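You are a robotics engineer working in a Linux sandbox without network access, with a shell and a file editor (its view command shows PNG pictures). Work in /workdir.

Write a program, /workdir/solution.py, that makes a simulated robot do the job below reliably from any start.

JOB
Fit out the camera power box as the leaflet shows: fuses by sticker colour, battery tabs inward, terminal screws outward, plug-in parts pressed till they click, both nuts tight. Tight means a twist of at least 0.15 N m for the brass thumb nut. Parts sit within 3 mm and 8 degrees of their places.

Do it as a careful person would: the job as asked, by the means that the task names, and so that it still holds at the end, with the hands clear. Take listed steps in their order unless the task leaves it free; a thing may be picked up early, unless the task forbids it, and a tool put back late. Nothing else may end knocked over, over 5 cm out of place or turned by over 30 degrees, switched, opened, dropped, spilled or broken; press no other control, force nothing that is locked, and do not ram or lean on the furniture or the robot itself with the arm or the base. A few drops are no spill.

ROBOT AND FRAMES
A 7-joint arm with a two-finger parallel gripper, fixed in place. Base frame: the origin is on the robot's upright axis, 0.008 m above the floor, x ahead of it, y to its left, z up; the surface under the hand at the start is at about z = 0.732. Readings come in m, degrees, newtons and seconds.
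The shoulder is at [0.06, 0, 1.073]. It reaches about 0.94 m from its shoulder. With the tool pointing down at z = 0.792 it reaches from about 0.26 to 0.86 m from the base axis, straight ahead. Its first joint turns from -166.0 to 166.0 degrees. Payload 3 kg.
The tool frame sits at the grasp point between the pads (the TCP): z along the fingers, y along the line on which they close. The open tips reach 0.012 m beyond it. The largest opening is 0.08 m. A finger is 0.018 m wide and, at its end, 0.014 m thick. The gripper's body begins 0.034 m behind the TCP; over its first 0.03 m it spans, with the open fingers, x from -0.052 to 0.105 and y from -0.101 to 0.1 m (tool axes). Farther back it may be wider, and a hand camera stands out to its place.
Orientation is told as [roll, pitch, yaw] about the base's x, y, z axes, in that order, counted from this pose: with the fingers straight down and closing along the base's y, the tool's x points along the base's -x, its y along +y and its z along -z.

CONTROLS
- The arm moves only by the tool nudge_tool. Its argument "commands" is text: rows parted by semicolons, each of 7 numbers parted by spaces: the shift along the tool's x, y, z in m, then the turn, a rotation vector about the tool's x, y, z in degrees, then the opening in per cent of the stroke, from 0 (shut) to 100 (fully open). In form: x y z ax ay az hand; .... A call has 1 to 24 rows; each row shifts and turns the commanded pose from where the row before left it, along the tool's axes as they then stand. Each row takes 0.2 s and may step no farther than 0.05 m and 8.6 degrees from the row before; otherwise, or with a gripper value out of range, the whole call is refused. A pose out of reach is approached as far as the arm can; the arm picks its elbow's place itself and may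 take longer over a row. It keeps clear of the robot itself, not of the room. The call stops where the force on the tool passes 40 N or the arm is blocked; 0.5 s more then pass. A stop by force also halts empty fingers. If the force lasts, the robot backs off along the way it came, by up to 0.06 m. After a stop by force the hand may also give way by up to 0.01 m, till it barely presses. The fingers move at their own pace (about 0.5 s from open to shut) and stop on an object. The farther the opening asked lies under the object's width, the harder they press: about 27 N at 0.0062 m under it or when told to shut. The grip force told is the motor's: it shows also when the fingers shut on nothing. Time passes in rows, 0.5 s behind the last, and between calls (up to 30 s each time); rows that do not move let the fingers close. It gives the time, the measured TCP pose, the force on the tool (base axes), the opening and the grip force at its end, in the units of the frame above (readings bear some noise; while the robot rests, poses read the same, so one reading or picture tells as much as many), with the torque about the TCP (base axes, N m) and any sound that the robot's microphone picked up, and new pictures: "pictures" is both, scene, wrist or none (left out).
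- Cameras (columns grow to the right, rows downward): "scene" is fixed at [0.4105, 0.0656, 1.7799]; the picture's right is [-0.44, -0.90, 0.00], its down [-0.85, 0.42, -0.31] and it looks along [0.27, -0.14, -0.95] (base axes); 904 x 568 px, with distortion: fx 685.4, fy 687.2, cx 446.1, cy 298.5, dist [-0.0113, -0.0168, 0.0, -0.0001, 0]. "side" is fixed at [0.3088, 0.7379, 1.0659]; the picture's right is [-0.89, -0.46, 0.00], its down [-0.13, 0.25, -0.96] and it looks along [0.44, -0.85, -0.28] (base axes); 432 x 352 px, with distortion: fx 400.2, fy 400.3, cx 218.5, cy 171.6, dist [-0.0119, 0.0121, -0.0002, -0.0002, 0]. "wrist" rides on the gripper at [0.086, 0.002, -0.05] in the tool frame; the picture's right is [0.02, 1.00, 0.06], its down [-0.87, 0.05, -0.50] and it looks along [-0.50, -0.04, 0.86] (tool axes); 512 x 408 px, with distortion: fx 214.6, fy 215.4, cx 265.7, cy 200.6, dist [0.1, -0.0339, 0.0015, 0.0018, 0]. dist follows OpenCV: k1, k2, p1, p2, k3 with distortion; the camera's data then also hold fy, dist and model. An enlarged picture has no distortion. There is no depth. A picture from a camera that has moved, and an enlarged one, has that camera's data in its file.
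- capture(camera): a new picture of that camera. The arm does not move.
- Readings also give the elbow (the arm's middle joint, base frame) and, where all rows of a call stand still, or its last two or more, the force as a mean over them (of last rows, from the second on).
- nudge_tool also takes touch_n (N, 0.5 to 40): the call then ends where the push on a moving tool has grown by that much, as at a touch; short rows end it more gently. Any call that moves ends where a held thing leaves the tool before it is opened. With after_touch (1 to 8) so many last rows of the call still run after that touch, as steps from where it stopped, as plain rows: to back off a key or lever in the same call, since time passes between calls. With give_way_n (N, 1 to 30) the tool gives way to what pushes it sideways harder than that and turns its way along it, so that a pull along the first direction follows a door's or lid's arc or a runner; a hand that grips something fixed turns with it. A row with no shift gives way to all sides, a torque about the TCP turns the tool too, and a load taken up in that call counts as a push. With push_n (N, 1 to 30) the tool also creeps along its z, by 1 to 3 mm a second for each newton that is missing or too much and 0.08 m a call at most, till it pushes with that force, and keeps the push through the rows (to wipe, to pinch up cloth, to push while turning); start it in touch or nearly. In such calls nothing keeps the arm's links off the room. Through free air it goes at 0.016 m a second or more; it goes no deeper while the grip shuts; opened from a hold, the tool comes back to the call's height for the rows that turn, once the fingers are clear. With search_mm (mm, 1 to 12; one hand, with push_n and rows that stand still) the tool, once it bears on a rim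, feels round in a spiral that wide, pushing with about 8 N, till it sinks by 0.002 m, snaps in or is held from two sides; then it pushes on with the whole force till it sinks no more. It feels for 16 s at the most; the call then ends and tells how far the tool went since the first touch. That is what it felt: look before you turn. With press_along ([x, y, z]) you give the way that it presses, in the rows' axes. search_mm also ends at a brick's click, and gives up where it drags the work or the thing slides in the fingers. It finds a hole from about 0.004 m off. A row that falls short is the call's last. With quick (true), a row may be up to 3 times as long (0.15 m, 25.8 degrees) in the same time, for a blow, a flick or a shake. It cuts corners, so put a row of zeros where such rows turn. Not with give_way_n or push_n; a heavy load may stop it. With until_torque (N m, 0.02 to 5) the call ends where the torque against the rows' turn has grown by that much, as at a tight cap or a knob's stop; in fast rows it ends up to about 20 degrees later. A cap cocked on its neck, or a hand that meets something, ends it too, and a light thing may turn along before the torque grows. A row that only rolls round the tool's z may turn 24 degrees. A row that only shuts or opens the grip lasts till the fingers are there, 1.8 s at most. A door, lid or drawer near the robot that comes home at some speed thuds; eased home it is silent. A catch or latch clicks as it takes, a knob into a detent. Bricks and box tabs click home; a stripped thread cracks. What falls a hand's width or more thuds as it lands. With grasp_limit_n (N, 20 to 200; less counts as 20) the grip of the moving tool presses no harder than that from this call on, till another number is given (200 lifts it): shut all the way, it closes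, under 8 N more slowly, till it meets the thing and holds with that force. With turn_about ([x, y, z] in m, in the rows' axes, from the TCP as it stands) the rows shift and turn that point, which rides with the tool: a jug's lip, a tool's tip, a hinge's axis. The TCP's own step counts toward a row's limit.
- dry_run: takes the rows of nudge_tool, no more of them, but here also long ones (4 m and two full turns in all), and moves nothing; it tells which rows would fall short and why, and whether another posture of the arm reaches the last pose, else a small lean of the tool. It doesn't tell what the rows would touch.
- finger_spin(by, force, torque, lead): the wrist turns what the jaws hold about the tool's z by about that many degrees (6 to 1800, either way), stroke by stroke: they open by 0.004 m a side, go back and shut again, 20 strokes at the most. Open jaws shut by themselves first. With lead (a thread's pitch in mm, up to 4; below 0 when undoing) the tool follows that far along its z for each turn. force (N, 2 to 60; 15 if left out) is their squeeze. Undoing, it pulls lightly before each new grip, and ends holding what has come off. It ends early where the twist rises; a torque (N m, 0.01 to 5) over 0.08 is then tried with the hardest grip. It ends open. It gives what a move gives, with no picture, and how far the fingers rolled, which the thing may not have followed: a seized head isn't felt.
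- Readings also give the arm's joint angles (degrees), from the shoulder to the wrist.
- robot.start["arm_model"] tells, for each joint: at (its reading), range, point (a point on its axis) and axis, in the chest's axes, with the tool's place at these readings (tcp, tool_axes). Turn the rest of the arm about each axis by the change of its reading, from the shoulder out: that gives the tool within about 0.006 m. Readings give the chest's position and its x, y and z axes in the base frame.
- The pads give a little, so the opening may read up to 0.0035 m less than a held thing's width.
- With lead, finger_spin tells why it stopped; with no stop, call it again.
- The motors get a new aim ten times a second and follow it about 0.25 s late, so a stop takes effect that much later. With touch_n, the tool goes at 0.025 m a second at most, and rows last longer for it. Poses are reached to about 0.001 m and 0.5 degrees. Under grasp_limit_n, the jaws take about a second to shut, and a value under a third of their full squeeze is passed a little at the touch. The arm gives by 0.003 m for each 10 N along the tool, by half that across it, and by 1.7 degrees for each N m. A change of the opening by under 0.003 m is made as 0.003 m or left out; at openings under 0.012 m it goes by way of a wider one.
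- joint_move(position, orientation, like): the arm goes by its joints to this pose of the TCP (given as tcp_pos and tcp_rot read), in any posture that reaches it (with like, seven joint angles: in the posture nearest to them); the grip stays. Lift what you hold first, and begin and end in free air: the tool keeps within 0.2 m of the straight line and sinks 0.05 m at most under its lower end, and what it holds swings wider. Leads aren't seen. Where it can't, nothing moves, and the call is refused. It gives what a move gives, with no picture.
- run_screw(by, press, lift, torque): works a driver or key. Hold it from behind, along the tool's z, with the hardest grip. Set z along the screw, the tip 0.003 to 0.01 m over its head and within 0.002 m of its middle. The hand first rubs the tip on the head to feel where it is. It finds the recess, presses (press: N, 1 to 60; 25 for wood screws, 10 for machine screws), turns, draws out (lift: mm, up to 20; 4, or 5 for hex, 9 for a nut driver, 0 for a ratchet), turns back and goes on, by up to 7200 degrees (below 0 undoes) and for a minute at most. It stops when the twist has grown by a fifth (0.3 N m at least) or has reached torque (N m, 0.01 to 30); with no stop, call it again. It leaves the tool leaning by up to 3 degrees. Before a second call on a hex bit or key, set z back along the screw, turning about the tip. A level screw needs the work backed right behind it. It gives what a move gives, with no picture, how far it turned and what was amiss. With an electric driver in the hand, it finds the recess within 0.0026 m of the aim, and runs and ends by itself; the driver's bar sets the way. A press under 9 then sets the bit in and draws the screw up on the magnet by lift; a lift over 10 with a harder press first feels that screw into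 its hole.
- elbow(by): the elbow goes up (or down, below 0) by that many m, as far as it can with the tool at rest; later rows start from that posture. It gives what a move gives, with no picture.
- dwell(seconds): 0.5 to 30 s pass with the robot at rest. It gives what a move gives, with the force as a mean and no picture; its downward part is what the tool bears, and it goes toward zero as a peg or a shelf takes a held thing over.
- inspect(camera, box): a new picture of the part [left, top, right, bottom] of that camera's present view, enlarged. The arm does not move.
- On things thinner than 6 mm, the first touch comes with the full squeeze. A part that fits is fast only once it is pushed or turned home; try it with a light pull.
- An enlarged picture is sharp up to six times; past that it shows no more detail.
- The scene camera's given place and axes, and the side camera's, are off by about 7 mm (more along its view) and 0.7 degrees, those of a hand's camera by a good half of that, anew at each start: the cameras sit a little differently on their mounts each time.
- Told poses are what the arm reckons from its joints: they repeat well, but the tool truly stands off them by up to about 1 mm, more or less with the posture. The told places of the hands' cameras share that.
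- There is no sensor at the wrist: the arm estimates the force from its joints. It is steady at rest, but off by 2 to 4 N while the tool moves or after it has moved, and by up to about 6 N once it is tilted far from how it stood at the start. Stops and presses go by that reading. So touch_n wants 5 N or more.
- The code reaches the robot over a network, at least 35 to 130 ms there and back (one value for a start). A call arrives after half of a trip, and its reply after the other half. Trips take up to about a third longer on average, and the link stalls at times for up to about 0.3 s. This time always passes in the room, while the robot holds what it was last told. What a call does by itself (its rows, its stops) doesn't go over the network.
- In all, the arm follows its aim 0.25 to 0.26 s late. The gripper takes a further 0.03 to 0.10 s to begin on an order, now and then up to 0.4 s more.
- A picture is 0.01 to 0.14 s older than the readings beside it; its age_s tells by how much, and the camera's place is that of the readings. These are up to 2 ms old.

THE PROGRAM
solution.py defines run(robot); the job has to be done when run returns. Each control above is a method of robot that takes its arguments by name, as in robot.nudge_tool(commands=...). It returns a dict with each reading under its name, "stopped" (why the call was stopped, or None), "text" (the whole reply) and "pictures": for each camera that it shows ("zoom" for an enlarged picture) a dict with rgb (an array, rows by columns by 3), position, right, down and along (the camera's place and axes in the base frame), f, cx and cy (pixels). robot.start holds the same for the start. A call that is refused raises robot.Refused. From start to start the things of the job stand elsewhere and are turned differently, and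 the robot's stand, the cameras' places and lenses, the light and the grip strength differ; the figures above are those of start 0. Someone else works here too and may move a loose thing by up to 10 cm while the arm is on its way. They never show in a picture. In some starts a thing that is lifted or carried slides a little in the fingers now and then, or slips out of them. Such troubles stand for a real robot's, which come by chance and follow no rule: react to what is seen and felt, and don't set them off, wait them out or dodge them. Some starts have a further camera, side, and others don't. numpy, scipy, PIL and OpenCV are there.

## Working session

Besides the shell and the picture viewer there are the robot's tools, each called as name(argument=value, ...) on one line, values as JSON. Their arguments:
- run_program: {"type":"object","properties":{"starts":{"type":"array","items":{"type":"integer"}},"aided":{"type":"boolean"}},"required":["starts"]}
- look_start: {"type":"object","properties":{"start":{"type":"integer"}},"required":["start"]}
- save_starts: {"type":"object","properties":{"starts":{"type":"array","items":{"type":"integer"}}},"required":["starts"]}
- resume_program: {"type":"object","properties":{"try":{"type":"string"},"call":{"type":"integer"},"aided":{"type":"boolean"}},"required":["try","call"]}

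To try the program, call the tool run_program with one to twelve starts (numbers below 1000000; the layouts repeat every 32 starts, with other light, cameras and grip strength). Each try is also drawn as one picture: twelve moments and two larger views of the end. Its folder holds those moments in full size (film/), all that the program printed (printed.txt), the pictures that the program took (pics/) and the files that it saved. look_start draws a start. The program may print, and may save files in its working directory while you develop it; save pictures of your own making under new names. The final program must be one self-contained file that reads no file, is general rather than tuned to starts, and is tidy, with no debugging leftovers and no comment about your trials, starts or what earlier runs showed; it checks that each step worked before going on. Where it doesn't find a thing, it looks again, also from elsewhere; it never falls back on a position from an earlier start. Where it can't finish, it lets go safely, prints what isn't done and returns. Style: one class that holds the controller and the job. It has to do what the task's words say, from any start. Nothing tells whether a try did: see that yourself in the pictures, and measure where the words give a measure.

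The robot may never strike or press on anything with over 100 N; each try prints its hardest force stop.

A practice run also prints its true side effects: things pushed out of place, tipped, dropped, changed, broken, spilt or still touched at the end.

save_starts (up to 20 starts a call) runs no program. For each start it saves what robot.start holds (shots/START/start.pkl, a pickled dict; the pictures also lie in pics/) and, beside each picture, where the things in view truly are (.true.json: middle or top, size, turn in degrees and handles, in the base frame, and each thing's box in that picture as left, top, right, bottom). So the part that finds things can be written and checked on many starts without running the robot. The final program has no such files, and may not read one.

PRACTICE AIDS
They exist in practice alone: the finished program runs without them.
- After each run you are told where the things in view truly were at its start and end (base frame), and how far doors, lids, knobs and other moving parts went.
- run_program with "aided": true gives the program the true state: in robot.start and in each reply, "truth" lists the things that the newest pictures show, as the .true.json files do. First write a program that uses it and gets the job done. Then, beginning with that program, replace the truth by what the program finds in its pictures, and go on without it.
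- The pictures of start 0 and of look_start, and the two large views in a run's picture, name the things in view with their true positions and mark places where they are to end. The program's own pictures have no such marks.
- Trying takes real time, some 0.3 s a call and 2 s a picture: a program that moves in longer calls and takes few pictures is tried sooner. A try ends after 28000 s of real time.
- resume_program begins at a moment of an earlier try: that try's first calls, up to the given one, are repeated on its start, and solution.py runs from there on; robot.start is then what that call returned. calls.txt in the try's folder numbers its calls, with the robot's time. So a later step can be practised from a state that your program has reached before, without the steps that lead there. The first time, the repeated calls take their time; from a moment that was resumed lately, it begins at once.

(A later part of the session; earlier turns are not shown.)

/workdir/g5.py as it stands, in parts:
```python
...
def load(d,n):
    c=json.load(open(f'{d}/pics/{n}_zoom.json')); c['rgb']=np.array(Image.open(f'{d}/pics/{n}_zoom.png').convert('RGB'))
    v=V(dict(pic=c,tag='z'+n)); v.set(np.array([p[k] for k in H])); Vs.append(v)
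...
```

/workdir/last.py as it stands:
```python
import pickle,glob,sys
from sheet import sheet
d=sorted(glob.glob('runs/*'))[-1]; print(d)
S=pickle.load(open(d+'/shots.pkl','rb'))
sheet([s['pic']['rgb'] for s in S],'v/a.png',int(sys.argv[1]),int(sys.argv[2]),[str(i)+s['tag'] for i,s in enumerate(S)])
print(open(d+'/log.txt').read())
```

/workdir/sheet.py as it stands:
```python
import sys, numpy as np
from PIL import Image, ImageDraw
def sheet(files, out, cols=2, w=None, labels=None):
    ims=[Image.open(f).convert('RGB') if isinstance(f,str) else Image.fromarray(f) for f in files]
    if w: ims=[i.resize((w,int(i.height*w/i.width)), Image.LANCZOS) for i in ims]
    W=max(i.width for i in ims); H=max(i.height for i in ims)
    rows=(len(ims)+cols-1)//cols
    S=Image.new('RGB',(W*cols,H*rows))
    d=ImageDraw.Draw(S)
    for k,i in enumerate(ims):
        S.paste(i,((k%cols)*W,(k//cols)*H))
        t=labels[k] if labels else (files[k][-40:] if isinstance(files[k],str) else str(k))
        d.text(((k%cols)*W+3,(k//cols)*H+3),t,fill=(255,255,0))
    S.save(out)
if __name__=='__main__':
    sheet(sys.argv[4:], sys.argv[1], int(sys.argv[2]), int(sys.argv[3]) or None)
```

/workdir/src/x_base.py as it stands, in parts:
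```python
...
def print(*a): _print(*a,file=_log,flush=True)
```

run_program(starts=[0], aided=true)

```text
start 0: the program ran to its end; ended at 131 s after 102 calls; force stops 0; side effects: none; picture: runs/009_start0/film.png
truly, at the start (base frame, m): stand-by battery middle [0.741, -0.416, 0.766], turned 170.0 degrees; battery strap middle [0.628, -0.403, 0.753], turned 87.0 degrees; orange fuse middle [0.733, 0.228, 0.744], turned -131.0 degrees; terminal block middle [0.54, 0.314, 0.739], turned 101.0 degrees; purple fuse middle [0.777, 0.293, 0.741], turned 87.0 degrees; terminal block middle [0.508, 0.103, 0.739], turned 22.0 degrees; red fuse middle [0.668, 0.18, 0.744], turned 140.0 degrees; terminal block middle [0.65, 0.279, 0.749], turned 37.0 degrees; red fuse middle [0.685, 0.082, 0.752], turned -94.0 degrees; terminal block middle [0.575, 0.277, 0.749], turned -84.0 degrees; orange fuse middle [0.737, 0.263, 0.744], turned 152.0 degrees; terminal block middle [0.648, 0.097, 0.749], turned 129.0 degrees; purple fuse middle [0.732, 0.185, 0.744], turned 154.0 degrees; terminal block middle [0.59, 0.212, 0.749], turned 50.0 degrees; relay middle [0.685, -0.301, 0.755], turned 40.0 degrees; supply module middle [0.821, 0.095, 0.756], turned 173.0 degrees
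truly, at the end (base frame, m): stand-by battery middle [0.741, -0.416, 0.766], turned 170.0 degrees; battery strap middle [0.628, -0.403, 0.753], turned 87.0 degrees; orange fuse middle [0.733, 0.25, 0.744], turned -133.0 degrees; terminal block middle [0.512, 0.314, 0.739], turned 101.0 degrees; purple fuse middle [0.777, 0.294, 0.741], turned 91.0 degrees; terminal block middle [0.508, 0.103, 0.739], turned 22.0 degrees; red fuse middle [0.668, 0.18, 0.744], turned 140.0 degrees; terminal block middle [0.65, 0.279, 0.749], turned 37.0 degrees; red fuse middle [0.685, 0.082, 0.752], turned -94.0 degrees; terminal block middle [0.575, 0.277, 0.749], turned -84.0 degrees; orange fuse middle [0.735, 0.275, 0.744], turned 150.0 degrees; terminal block middle [0.648, 0.097, 0.749], turned 129.0 degrees; purple fuse middle [0.688, 0.138, 0.744], turned 87.0 degrees; terminal block middle [0.471, 0.471, 0.743], turned 139.0 degrees; relay middle [0.685, -0.301, 0.755], turned 40.0 degrees; supply module middle [0.814, 0.095, 0.756], turned 174.0 degrees
ok
```

```bash
cd /workdir; python3 last.py 5 280 | sed "s/'size.*'yaw/yaw/; s/the force on the tool changed.*//; s/ deg \[[^]]*\]//; s/TRUTH {'name'://" | grep -v 'wait err' 
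```

```text
runs/009_start0
go t=4.3 err mm [0.0358 0.1712 3.1   ] F [-2.4 -0.3  9.5] gap 0.0249 0.0
gap 0.0141
go t=8.9 err mm [-0.2 -0.9  1.2] F [ 1.9 -1.9  1. ] gap 0.0141 27.5
go t=10.9 err mm [0.1 0.  3. ] F [-1.3 -0.6  9.7] gap 0.0141 26.1
 'terminal block', 'centre': [0.416, 0.198, 0.739], yaw': 119.0, 'tilt': 90, 'foot_top_z': [0.732, 0.746]}
gap 0.0141 26.9 [-0.7 -2.6  0.2]
 'terminal block', 'centre': [0.416, 0.198, 0.759], yaw': 119.0, 'tilt': 90, 'foot_top_z': [0.752, 0.766]}
 'terminal block', 'centre': [0.471, 0.471, 0.748], yaw': 139.0, 'tilt': 2, 'foot_top_z': [0.737, 0.759]}
go t=30.5 err mm [-0.4535 -0.0849  1.3499] F [ 0.2 -1.5  5.7] gap 0.0141 27.0
 'terminal block', 'centre': [0.471, 0.471, 0.743], yaw': 139.0, 'tilt': 2, 'foot_top_z': [0.732, 0.754]}
 'terminal block', 'centre': [0.471, 0.471, 0.743], yaw': 139.0, 'tilt': 0, 'foot_top_z': [0.732, 0.754]}
go t=39.8 err mm [-0.0318  0.3779  4.    ] F [-1.3  0.4  9.4] gap 0.0252 0.2
gap 0.0
go t=44.3 err mm [-0.8 -0.6  1.5] F [-0.3 -1.5  1. ] gap 0.0 19.6
 'terminal block', 'centre': [0.508, 0.103, 0.739], yaw': 22.0, 'tilt': 90, 'foot_top_z': [0.732, 0.746]}
go t=50.4 err mm [-0.9606 -0.2725  2.    ] F [-1.  -2.5  1.4] gap 0.0291 0.1
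go t=51.2 err mm [-0.4606  0.5275  1.8   ] F [-0.3 -2.6  2.8] gap 0.0291 0.0
gap 0.0 22.0 [ 0.3 -2.8  2.9]
go t=55.7 err mm [-0.3606 -0.1725  2.    ] F [ 1.  -2.5 -0.2] gap 0.0 21.1
 'terminal block', 'centre': [0.508, 0.103, 0.739], yaw': 22.0, 'tilt': 90, 'foot_top_z': [0.732, 0.746]}
go t=56.6 err mm [-0.2606 -0.0725  2.    ] F [-2.  -1.2 -0.1] gap 0.0 21.6
 'red fuse', 'centre': [0.685, 0.082, 0.752], yaw': -94.0, 'tilt': 1, 'foot_top_z': [0.742, 0.761]}
go t=67.2 err mm [-0.8835  0.131   0.4867] F [ 1.9 -2.2  2.3] gap 0.0 21.0
 'red fuse', 'centre': [0.685, 0.082, 0.752], yaw': -94.0, 'tilt': 1, 'foot_top_z': [0.742, 0.761]}
 'red fuse', 'centre': [0.685, 0.082, 0.752], yaw': -94.0, 'tilt': 1, 'foot_top_z': [0.742, 0.761]}
gap 0.0174
go t=80.7 err mm [-1.1 -0.2  2. ] F [-0.4  0.6  0.4] gap 0.0174 27.1
go t=82.7 err mm [-0.9  0.1  2.1] F [-0.4  0.1  3.3] gap 0.0174 27.0
go t=84.6 err mm [-0.9 -0.4  1.5] F [ 0.8 -1.1  1.1] gap 0.0252 0.0
 'purple fuse', 'centre': [0.416, 0.198, 0.734], yaw': -151.0, 'tilt': 88, 'foot_top_z': [0.731, 0.737]}
go t=86.6 err mm [-0.7113 -0.1029  2.3   ] F [-0.7 -2.4  1.1] gap 0.0294 0.0
go t=88.8 err mm [-0.8113  0.0971  2.4   ] F [-0.8 -2.2  2.1] gap 0.0294 0.0
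gap 0.0162 27.2 [-0.8 -2.2  2.1]
go t=92.0 err mm [-0.8113  0.0971  1.7   ] F [-0.5 -2.5  0.1] gap 0.0162 27.0
 'purple fuse', 'centre': [0.416, 0.198, 0.754], yaw': -151.0, 'tilt': 88, 'foot_top_z': [0.751, 0.757]}
go t=92.8 err mm [-0.7113  0.0971  2.2   ] F [-1.4 -2.7  0.9] gap 0.0162 27.3
go t=98.2 err mm [-0.9858  0.7596  1.0958] F [ 0.7 -2.   2.5] gap 0.0162 26.8
 'purple fuse', 'centre': [0.689, 0.149, 0.764], yaw': 87.0, 'tilt': 5, 'foot_top_z': [0.755, 0.774]}
  >> stopped in row 10: 
go t=102.0 err mm [-0.9858  0.9596  3.9958] F [-0.9 -1.7  3.3] gap 0.0162 27.2
 'purple fuse', 'centre': [0.688, 0.149, 0.758], yaw': 87.0, 'tilt': 6, 'foot_top_z': [0.749, 0.768]}
 'purple fuse', 'centre': [0.688, 0.138, 0.744], yaw': 87.0, 'tilt': 88, 'foot_top_z': [0.741, 0.746]}
go t=106.3 err mm [-0.9993  1.1188 -0.0717] F [ 0.3 -1.3  0.8] gap 0.0222 0.0
go t=111.2 err mm [-0.3     2.     -0.3736] F [-0.8  1.9  4.1] gap 0.0 19.8
go t=112.8 err mm [-0.9     1.9     4.6264] F [-2.9  1.8 12.9] gap 0.0 20.1
[-2.9  1.8 12.9]
go t=114.8 err mm [1.6    1.5    4.6264] F [3.8 1.2 8.5] gap 0.0 19.8
[3.8 1.2 8.5]
 'supply module', 'centre': [0.814, 0.095, 0.756], yaw': 174.0, 'tilt': 0, 'foot_top_z': [0.741, 0.77]}
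go t=120.5 err mm [-0.3  1.3  4.6] F [-0.8 -1.8 10.7] gap 0.0 20.3
[-0.8 -1.8 10.7]
go t=122.2 err mm [ 1.2 -1.9  4.9] F [ 0.6 -7.2  6.3] gap 0.0 20.4
[ 0.6 -7.2  6.3]
 'orange fuse', 'centre': [0.733, 0.25, 0.744], yaw': -133.0, 'tilt': 88, 'foot_top_z': [0.741, 0.746]}
go t=127.8 err mm [-0.8  0.1  3.8] F [-2.1 -3.   9.6] gap 0.0 19.8
[-2.1 -3.   9.6]
go t=129.7 err mm [1.  0.2 4. ] F [ 2.  -3.2  7.1] gap 0.0 20.1
[ 2.  -3.2  7.1]
 'terminal block', 'centre': [0.512, 0.314, 0.739], yaw': 101.0, 'tilt': 90, 'foot_top_z': [0.732, 0.746]}
```

View /workdir/v/a.png

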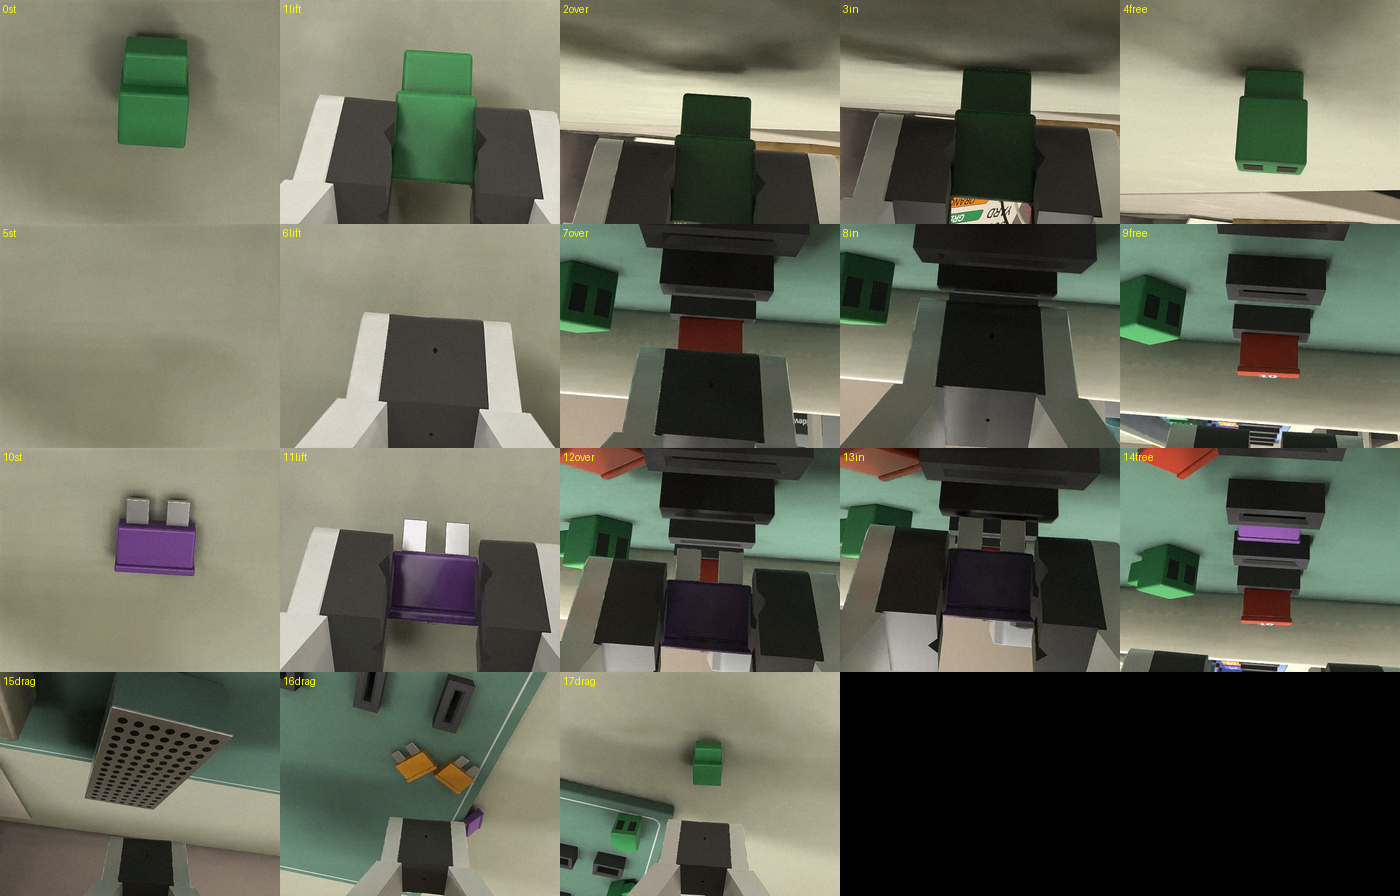

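```bash
cd /workdir && ls && cat src/x_base.py && cat geo.py
```

```text
g1.py
g2.py
g3.py
g4.py
g5.py
geo.py
geo0.pkl
k1.py
last.py
p0.pkl
p1.pkl
pics
runs
sheet.py
shots
solution.py
src
start0
v
import numpy as np, cv2, pickle, time
from scipy.spatial.transform import Rotation as Rot
np.set_printoptions(precision=4, suppress=True, linewidth=200)
DOWN=np.diag([-1.,1,-1])
def rv(v): return Rot.from_rotvec(np.radians(v)).as_matrix()
def Rz(a): return rv([0,0,a])
def Ry(a): return rv([0,a,0])
def Rx(a): return rv([a,0,0])
def tool(yaw, tilt=0):
    # tilt>0: camera side goes up
    return Rz(yaw)@DOWN@Ry(tilt)
class X:
    def __init__(s, robot):
        s.r=robot; s.take(robot.start); s.hand=100 if s.gap>0.075 else (0 if s.last['gripper_force']>5 else s.gap/0.0008)
        s.truth=robot.start.get('truth'); s.cp=s.p.copy(); s.cR=s.R.copy(); s.shots=[]
        s.P=dict(robot.start['pictures'])
        for n in ('wrist','side','scene'):
            if n not in s.P: s.P[n]=s.cam(n)
        c0=s.P['wrist']; s.wp=s.R.T@(c0['position']-s.p); s.wR=s.R.T@np.array([c0['right'],c0['down'],c0['along']]).T
    def shot(s,tag,P,z,name='wrist'):
        c=dict(s.P[name])
        if name=='wrist': c['position']=s.p+s.R@s.wp; c['right'],c['down'],c['along']=(s.R@s.wR).T
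        c=s.zoom(name,c,P,z); s.shots.append(dict(tag=tag,pic=c,p=s.p,R=s.R,q=s.last['joint angles'],gap=s.gap))
        pickle.dump(s.shots,open('shots.pkl','wb'))
    def wait(s,t=0.5):
        s.take(s.r.dwell(seconds=t)); print('  wait err',(s.p-s.cp)*1000,Rot.from_matrix(s.cR.T@s.R).as_rotvec(degrees=True).round(2),s.F)
    def sync(s):
        s.wait(1); s.cp=s.p.copy(); s.cR=s.R.copy()
    def near(s,P):
        t=min(s.truth,key=lambda t:np.linalg.norm(np.array(t['centre'])-P)); print('TRUTH',t); return t
    def take(s,d):
        if 'tcp_pos' in d:
            s.last=d; s.p=np.array(d['tcp_pos']); s.R=Rot.from_euler('xyz',d['tcp_rot'],degrees=True).as_matrix()@DOWN
            s.gap=d['finger_gap']; s.F=np.array(d['force'])
        if d.get('truth'): s.truth=d['truth']
        return d
    def rows(s,p,R,step=0.04,turn=8,hand=None):
        if hand is not None: s.hand=hand
        w=Rot.from_matrix(s.cR.T@R).as_rotvec(degrees=True); d=np.array(p)-s.cp
        n=int(max(1,np.ceil(np.linalg.norm(d)/step),np.ceil(np.linalg.norm(w)/turn)))
        return [list((s.cR@rv(w*i/n)).T@d/n)+list(w/n)+[s.hand] for i in range(n)]
    def txt(s,rows): return '; '.join(' '.join('%.5f'%v for v in r) for r in rows)
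    def send(s,rows,**k):
        for i in range(0,len(rows),24):
            d=s.take(s.r.nudge_tool(commands=s.txt(rows[i:i+24]),**k))
            for l in d['text'].split('\n'):
                if l.split(':')[0] not in ('mean force','time_s','tcp_pos','tcp_rot','force','torque','finger_gap','gripper_force','joint angles','elbow','chest position','chest axes') and 'joints allow' not in l: print('  >>',l[:200])
            if d['stopped']: break
        return d
    def go(s,p,R=None,step=0.04,turn=8,hand=None,**k):
        R=s.cR if R is None else R
        d=s.send(s.rows(p,R,step,turn,hand),**k)
        if d['stopped']:
            u=np.array(p)-s.cp; u/=np.linalg.norm(u); s.cp=s.cp+u*(u@(s.p-s.cp))
        else: s.cp=np.array(p,float); s.cR=R
        if k or np.linalg.norm(s.p-p)>0.0015: print('go t=%.1f err mm'%d['time_s'],(s.p-p)*1000,'deg',Rot.from_matrix(R.T@s.R).as_rotvec(degrees=True).round(2),'F',s.F,'gap',s.gap,d['gripper_force'])
        return d
    def grip(s,h,**k):
        s.hand=h; return s.send([[0]*6+[h]],**k)
    def cam(s,name='wrist'):
        return s.take(s.r.capture(camera=name))['pictures'][name]
    def proj(s,c,P):
        q=(np.atleast_2d(P)-c['position'])@np.array([c['right'],c['down'],c['along']]).T
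        K=np.array([[c['f'],0,c['cx']],[0,c.get('fy',c['f']),c['cy']],[0,0,1]])
        return cv2.projectPoints(q,np.zeros(3),np.zeros(3),K,np.array(c.get('dist',[0]*5),float))[0][:,0]
    def zoom(s,name,c,P,z=6):
        u,v=s.proj(c,P)[0]; H,W=c['rgb'].shape[:2]; w,h=W/z/2,H/z/2
        u=np.clip(u,w,W-w); v=np.clip(v,h,H-h)
        return s.take(s.r.inspect(camera=name,box=[float(u-w),float(v-h),float(u+w),float(v+h)]))['pictures']['zoom']
_log=open('log.txt','w')
_print=print
def print(*a): _print(*a,file=_log,flush=True)
import numpy as np, cv2, pickle
from scipy.spatial.transform import Rotation as Rot
from scipy.optimize import least_squares
from scipy.ndimage import map_coordinates
from sheet import sheet
np.set_printoptions(precision=3, suppress=True, linewidth=200)
def rv(v): return Rot.from_rotvec(np.radians(v)).as_matrix()
def Rz(a): return rv([0,0,a])
class V:
    def __init__(s,sh):
        c=sh['pic']; s.rgb=c['rgb']; s.tag=sh['tag']; s.sh=sh
        s.R0=np.array([c['right'],c['down'],c['along']]).T; s.t0=np.array(c['position'])*1000
        s.f=c['f']; s.c=np.array([c['cx'],c['cy']]); s.set(np.zeros(6))
        s.img=cv2.GaussianBlur(np.log(s.rgb.astype(np.float32)+25),(0,0),0.8)
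    def set(s,h): s.t=s.t0+s.R0@h[:3]; s.R=s.R0@rv(h[3:6])
    def proj(s,P):
        q=(np.asarray(P)-s.t)@s.R; return q[...,:2]/q[...,2:]*s.f+s.c
    def hit(s,uv,z):
        uv=np.atleast_2d(uv); d=np.c_[(uv-s.c)/s.f,np.ones(len(uv))]@s.R.T
        return s.t+d*((z-s.t[2])/d[:,2:])
    def ortho(s,o,R,xr,yr,z,res=0.25):
        X,Y=np.meshgrid(np.arange(*xr,res),np.arange(yr[1],yr[0],-res))
        uv=s.proj(np.stack([X,Y,0*X+z],-1)@R.T+o).astype(np.float32)
        im=cv2.remap(s.rgb,uv[...,0],uv[...,1],cv2.INTER_LINEAR)
        for g in range(-500,500,20):
            u=int((g-xr[0])/res); v=int((yr[1]-g)/res)
            cv2.line(im,(u,0),(u,8),(255,255,0)); cv2.putText(im,str(g),(u+2,20),0,0.35,(255,255,0))
            cv2.line(im,(0,v),(8,v),(255,255,0)); cv2.putText(im,str(g),(10,v+4),0,0.35,(255,255,0))
        return im
def samples(segs,n=8):
    segs=np.asarray(segs,float); t=np.linspace(0.12,0.88,n)[None,:,None]
    P=segs[:,None,0]*(1-t)+segs[:,None,1]*t; T=np.repeat((segs[:,1]-segs[:,0])[:,None],n,1)
    return P.reshape(-1,3),(T/np.linalg.norm(T,axis=-1,keepdims=True)).reshape(-1,3)
def match(v,P,T,L):
    u=v.proj(P); t=v.proj(P+T*0.1)-u; t/=np.linalg.norm(t,axis=1,keepdims=True); n=t[:,::-1]*[1,-1]
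    o=np.arange(-L-1,L+1.01,0.5); img=cv2.GaussianBlur(v.rgb.astype(np.float32),(0,0),0.7)
    pr=0
    for k in (-2,-1,0,1,2):
        q=(u[:,None]+o[None,:,None]*n[:,None]+k*t[:,None]).astype(np.float32)
        pr=pr+cv2.remap(img,q[...,0],q[...,1],cv2.INTER_LINEAR)/5
    g=np.linalg.norm(pr[:,2:]-pr[:,:-2],axis=2); o=o[1:-1]
    k=np.clip(g.argmax(1),1,len(o)-2); i=np.arange(len(k)); a,b,c=g[i,k-1],g[i,k],g[i,k+1]
    off=o[k]+0.5*np.clip(0.5*(a-c)/(a-2*b+c-1e-9),-1,1)
    H,W=v.rgb.shape[:2]; m=L+4
    ok=(u[:,0]>m)&(u[:,0]<W-m)&(u[:,1]>m)&(u[:,1]<H-m)&(b>=a)&(b>=c)&(b>3)
    return ok,u+n*off[:,None],n
def rect(cx,cy,w,h,z):
    c=[[cx-w/2,cy-h/2,z],[cx+w/2,cy-h/2,z],[cx+w/2,cy+h/2,z],[cx-w/2,cy+h/2,z]]
    return [[c[i],c[(i+1)%4]] for i in range(4)]
def circ(cx,cy,r,z,n=8):
    a=np.arange(n+1)*2*np.pi/n; r=r/(1-(1-np.cos(np.pi/n))*0.8); c=np.c_[cx+r*np.cos(a),cy+r*np.sin(a),0*a+z]
    return [[c[i],c[i+1]] for i in range(n)]
def draw(v,segs,k=2,gam=1):
    im=cv2.resize((255*(v.rgb/255.)**gam).astype(np.uint8),None,fx=k,fy=k,interpolation=cv2.INTER_CUBIC)
    for a,b in ((v.proj(np.array(segs))+0.5)*k-0.5)*16:
        if np.abs([a,b]).max()<1e6: cv2.line(im,tuple(a.astype(int)),tuple(b.astype(int)),(255,0,255),1,cv2.LINE_AA,4)
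    return im
```

```bash
cd /workdir && cat src/e7.py && cat k1.py && cat sheet.py last.py
```

```text
O=np.array([653.1,-70.57,754.95])/1000; BY=-93.49; RB=Rz(BY); Z=np.array([0,0,1.])
def B(x,y,z): return O+RB@np.array([x,y,z])/1000
def stand(x,c,u,L,T,s0,hold,hyaw,b,zs,depth,a=51):
    U=Rz(u)[:,0]; R=tool(u+180,a)
    head=np.array([c[0],c[1],zs+T/2])-U*L/2
    p=head+U*s0; p[2]=zs+0.0148
    x.go(p+Z*0.06,R,hand=36); x.go(p+Z*0.02); x.go(p,step=0.006); x.wait(); x.grip(0); print('gap',x.gap,x.last['gripper_force'],x.F)
    tip=R.T@(head+U*L-p)
    x.go(p+Z*0.02,step=0.01); x.shot('lift',x.p+R@tip/2,4); x.near(x.p)
    R2=tool(hyaw,-b); q=hold-R2@tip
    x.go(p+Z*0.05); x.go(q+Z*0.03,R2); x.go(q+Z*0.004,step=0.01); x.wait()
    x.shot('over',hold+Z*0.008,4); x.near(x.p)
    x.go(q-Z*depth,step=0.001,touch_n=6); x.wait(); x.shot('in',hold+Z*0.008,4); x.near(x.p)
    x.grip(x.gap/0.0008+8); x.go(x.cp-R2[:,2]*0.01+Z*0.02,step=0.01); x.shot('free',hold+Z*0.008,4); x.near(hold)
    x.go(x.cp+Z*0.05)
def drag(x,c,top,d,tilt):
    p=np.array([c[0],c[1],top+0.012*np.cos(np.radians(tilt))+0.00875*abs(np.sin(np.radians(tilt)))])
    x.go(p+Z*0.05,tool(10,tilt),hand=0); x.go(p+Z*0.005); x.go(p-Z*0.004,step=0.002); print(x.F)
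    x.go(x.cp+d,step=0.005); print(x.F); x.go(x.cp+Z*0.04); x.shot('drag',p+d,2); x.near(p+d)
def run(robot):
    x=X(robot)
    stand(x,[0.54,0.314],191,0.022,0.0145,0.0,np.array([0.47,0.47,0.732]),49,37,0.732,0.001) if 0 else None
    for c,u,L,T,s0,hold,hy,b,dep in (([0.59,0.212],140,0.022,0.0145,0,np.array([0.47,0.47,0.732]),49,37,0.001),([0.737,0.263],152,0.0182,0.005,0.0,B(-189.2,22.7,-5.2),BY,32,0.005),([0.732,0.185],154,0.0182,0.005,0.002,B(-223.8,22.7,-5.2),BY,31,0.005)):
        p=np.array([c[0],c[1],0.7414+0.0125+(0.005 if T>0.01 else 0)])-Rz(u)[:,0]*0.004
        x.go(p+Z*0.06,tool(u-180),hand=32); x.go(p,step=0.008); x.grip(0); print('gap',x.gap); x.go(p+Z*0.02,step=0.01)
        s=np.array([0.42,0.2,p[2]-0.0094]); x.go(s+Z*0.03,tool(29)); x.go(s,step=0.005); x.grip(32); x.go(s+Z*0.05); x.shot('st',s-Z*0.01,5); x.near(s)
        stand(x,s+Rz(209)[:,0]*0.004,-151,L,T,s0,hold,hy,b,0.732,dep)
    drag(x,[0.821,0.095],0.770,np.array([-0.03,0,0]),-25)
    drag(x,[0.733,0.228],0.746,np.array([0,0.03,0]),0)
    drag(x,[0.54,0.314],0.7465,np.array([-0.03,0,0]),0)
    _print('ok')
from geo import *
am=pickle.load(open('shots/0/start.pkl','rb'))['arm_model']
def fk(q):
    R=np.eye(3); t=np.array([0,0,1.073]); pts=[];ax=[]
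    for i in range(7):
        p=np.array(am['point'][i]); a=np.array(am['axis'][i]); pts.append(R@p+t); ax.append(R@a)
        r=rv(a*(q[i]-am['at'][i])); t=t+R@(p-r@p); R=R@r
    return R@am['tcp']+t,R@np.array(am['tool_axes']).T,np.array(pts),np.array(ax)
def dh(q):
    q=np.radians([q[0],q[1],q[2],-q[3],q[4],180-q[5],q[6]])
    T=np.eye(4); T[:3,3]=[0.06,0,1.073]
    for (a,d,al),t in zip([(0,0,0),(0,0,-90),(0,.316,90),(.0825,0,90),(-.0825,.384,-90),(0,0,90),(.088,.207,90)],q):
        ca,sa=np.cos(np.radians(al)),np.sin(np.radians(al)); c,s=np.cos(t),np.sin(t)
        T=T@np.array([[c,-s,0,a],[s*ca,c*ca,-sa,-d*sa],[s*sa,c*sa,ca,d*ca],[0,0,0,1]])
    return T
for s in pickle.load(open('runs/006_start0/shots.pkl','rb'))[1:12:2]:
    p,R,P,A=fk(s['q']); T=dh(s['q']); print(s['tag'],s['q'],(T[:3,3]-s['p'])*1000,Rot.from_matrix(T[:3,:3].T@s['R']).as_rotvec(degrees=True),P[5],P[6],A[5])
import sys, numpy as np
from PIL import Image, ImageDraw
def sheet(files, out, cols=2, w=None, labels=None):
    ims=[Image.open(f).convert('RGB') if isinstance(f,str) else Image.fromarray(f) for f in files]
    if w: ims=[i.resize((w,int(i.height*w/i.width)), Image.LANCZOS) for i in ims]
    W=max(i.width for i in ims); H=max(i.height for i in ims)
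    rows=(len(ims)+cols-1)//cols
    S=Image.new('RGB',(W*cols,H*rows))
    d=ImageDraw.Draw(S)
    for k,i in enumerate(ims):
        S.paste(i,((k%cols)*W,(k//cols)*H))
        t=labels[k] if labels else (files[k][-40:] if isinstance(files[k],str) else str(k))
        d.text(((k%cols)*W+3,(k//cols)*H+3),t,fill=(255,255,0))
    S.save(out)
if __name__=='__main__':
    sheet(sys.argv[4:], sys.argv[1], int(sys.argv[2]), int(sys.argv[3]) or None)
import pickle,glob,sys
from sheet import sheet
d=sorted(glob.glob('runs/*'))[-1]; print(d)
S=pickle.load(open(d+'/shots.pkl','rb'))
sheet([s['pic']['rgb'] for s in S],'v/a.png',int(sys.argv[1]),int(sys.argv[2]),[str(i)+s['tag'] for i,s in enumerate(S)])
print(open(d+'/log.txt').read())
```

View /workdir/start0/pics/000_scene.png

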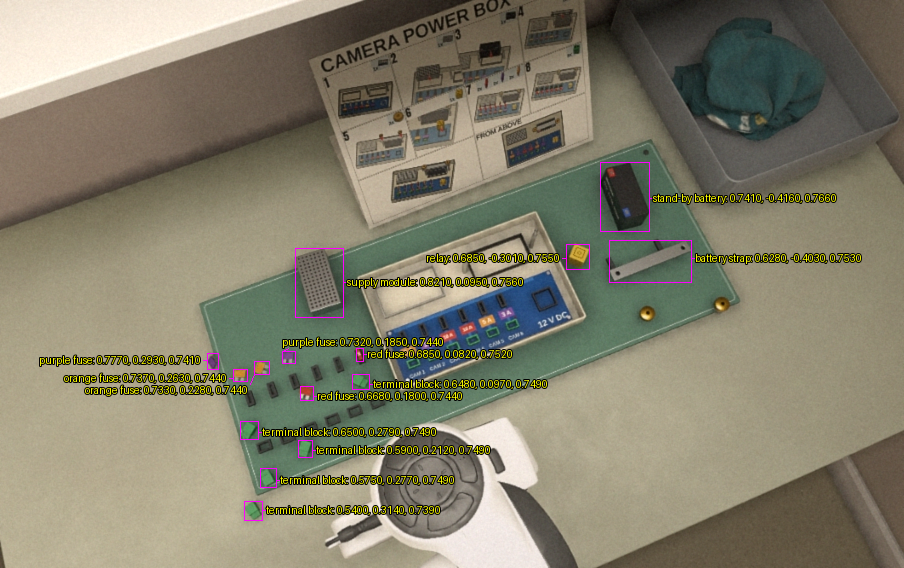

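```bash
cd /workdir && ls runs/003_start0/pics/*.png | wc -l; ls runs/003_start0/pics/*.png | head -60; python sheet.py v/a.png 4 400 $(ls runs/003_start0/pics/*zoom*.png | head -16); cat shots/3/pics/*scene*.true.json | head -c 1500
```

```text
21
runs/003_start0/pics/000_scene.png
runs/003_start0/pics/000_side.png
runs/003_start0/pics/000_wrist.png
runs/003_start0/pics/003_zoom.png
runs/003_start0/pics/004_zoom.png
runs/003_start0/pics/007_zoom.png
runs/003_start0/pics/008_zoom.png
runs/003_start0/pics/010_wrist.png
runs/003_start0/pics/013_wrist.png
runs/003_start0/pics/014_zoom.png
runs/003_start0/pics/015_zoom.png
runs/003_start0/pics/016_zoom.png
runs/003_start0/pics/017_zoom.png
runs/003_start0/pics/018_zoom.png
runs/003_start0/pics/019_zoom.png
runs/003_start0/pics/020_zoom.png
runs/003_start0/pics/021_zoom.png
runs/003_start0/pics/022_zoom.png
runs/003_start0/pics/023_zoom.png
runs/003_start0/pics/024_zoom.png
runs/003_start0/pics/025_zoom.png
{"time_s": 0.0, "things": [{"name": "stand-by battery", "centre": [0.745, -0.456, 0.767], "size": [0.092, 0.041, 0.049], "yaw": 64.0, "tilt": 0, "foot_top_z": [0.743, 0.792], "box": [499, 196, 546, 236]}, {"name": "battery strap", "centre": [0.666, -0.5, 0.754], "size": [0.137, 0.019, 0.008], "yaw": 82.0, "tilt": 0, "foot_top_z": [0.75, 0.758], "box": [541, 207, 585, 240]}, {"name": "orange fuse", "centre": [0.683, 0.176, 0.745], "size": [0.005, 0.018, 0.018], "yaw": 32.0, "tilt": 88, "foot_top_z": [0.742, 0.748], "box": [352, 423, 365, 434]}, {"name": "terminal block", "centre": [0.536, 0.093, 0.74], "size": [0.015, 0.014, 0.022], "yaw": 83.0, "tilt": 90, "foot_top_z": [0.733, 0.748], "box": [458, 426, 475, 443]}, {"name": "purple fuse", "centre": [0.829, 0.206, 0.735], "size": [0.005, 0.018, 0.018], "yaw": 111.0, "tilt":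 88, "foot_top_z": [0.733, 0.738], "box": [272, 400, 285, 410]}, {"name": "terminal block", "centre": [0.628, 0.04, 0.75], "size": [0.015, 0.014, 0.022], "yaw": 162.0, "tilt": 90, "foot_top_z": [0.743, 0.757], "box": [428, 380, 444, 395]}, {"name": "red fuse", "centre": [0.734, 0.039, 0.745], "size": [0.005, 0.018, 0.018], "yaw": 179.0, "tilt": 88, "foot_top_z": [0.742, 0.748], "box": [378, 358, 392, 368]}, {"name": "terminal block", "centre": [0.634, 0.107, 0.75], "size": [0.015, 0.014, 0.022], "yaw": 114.0, "tilt": 90, "foot_top_z": [0.743, 0.757], "box": [402, 404, 417, 417]}, {"name": "red fuse", "centre": [0.706, 0.092, 0.745], "size": [0.005, 0.018, 0.
```

View /workdir/v/a.png

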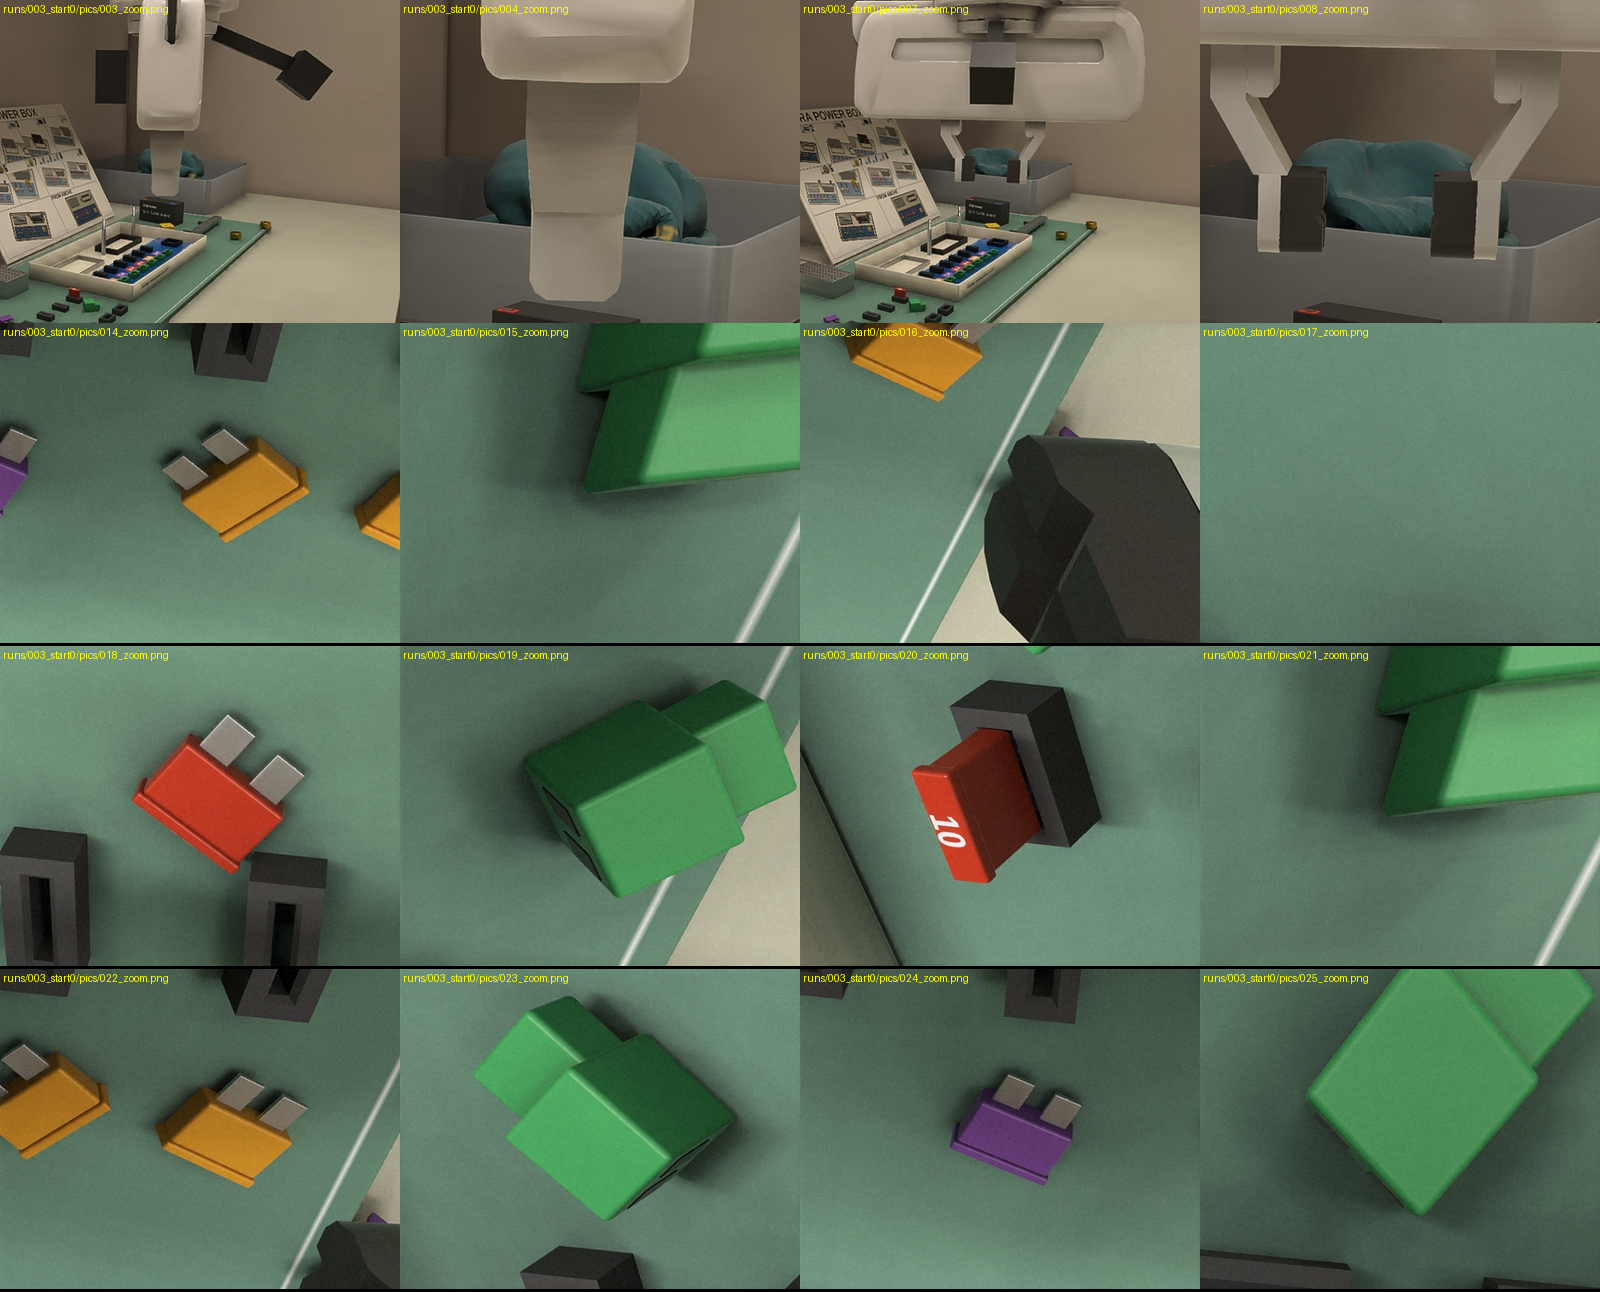

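```bash
cd /workdir && python -c "
import pickle
from sheet import sheet
S=pickle.load(open('geo0.pkl','rb'))
seen={}
for i,s in enumerate(S): seen.setdefault(s['tag'],[]).append(i)
print(seen)
idx=[v[0] for v in seen.values()]+[seen['box'][1],seen['nut'][1]]
sheet([S[i]['pic']['rgb'] for i in idx],'v/a.png',4,400,[str(i)+S[i]['tag'] for i in idx])
S=pickle.load(open('runs/009_start0/shots.pkl','rb'))
sheet([s['pic']['rgb'] for s in S[:15]],'v/b.png',5,320,[str(i)+s['tag'] for i,s in enumerate(S[:15])])
"
```

```text
{'box': [0, 1, 2, 3, 4, 5, 6], 'sockL': [7, 19, 31], 'sockR': [8, 20, 32], 'relaysock': [9, 21, 33], 'batsock': [10, 22, 34], 'supsock': [11, 23, 35], 'hold': [12, 24, 36], 'hold2': [13, 25, 37], 'strap': [14, 26, 38], 'battery': [15, 27, 39], 'relay': [16, 28, 40], 'nut': [17, 29, 41], 'supply': [18, 30, 42], 'leaf': [43]}
```

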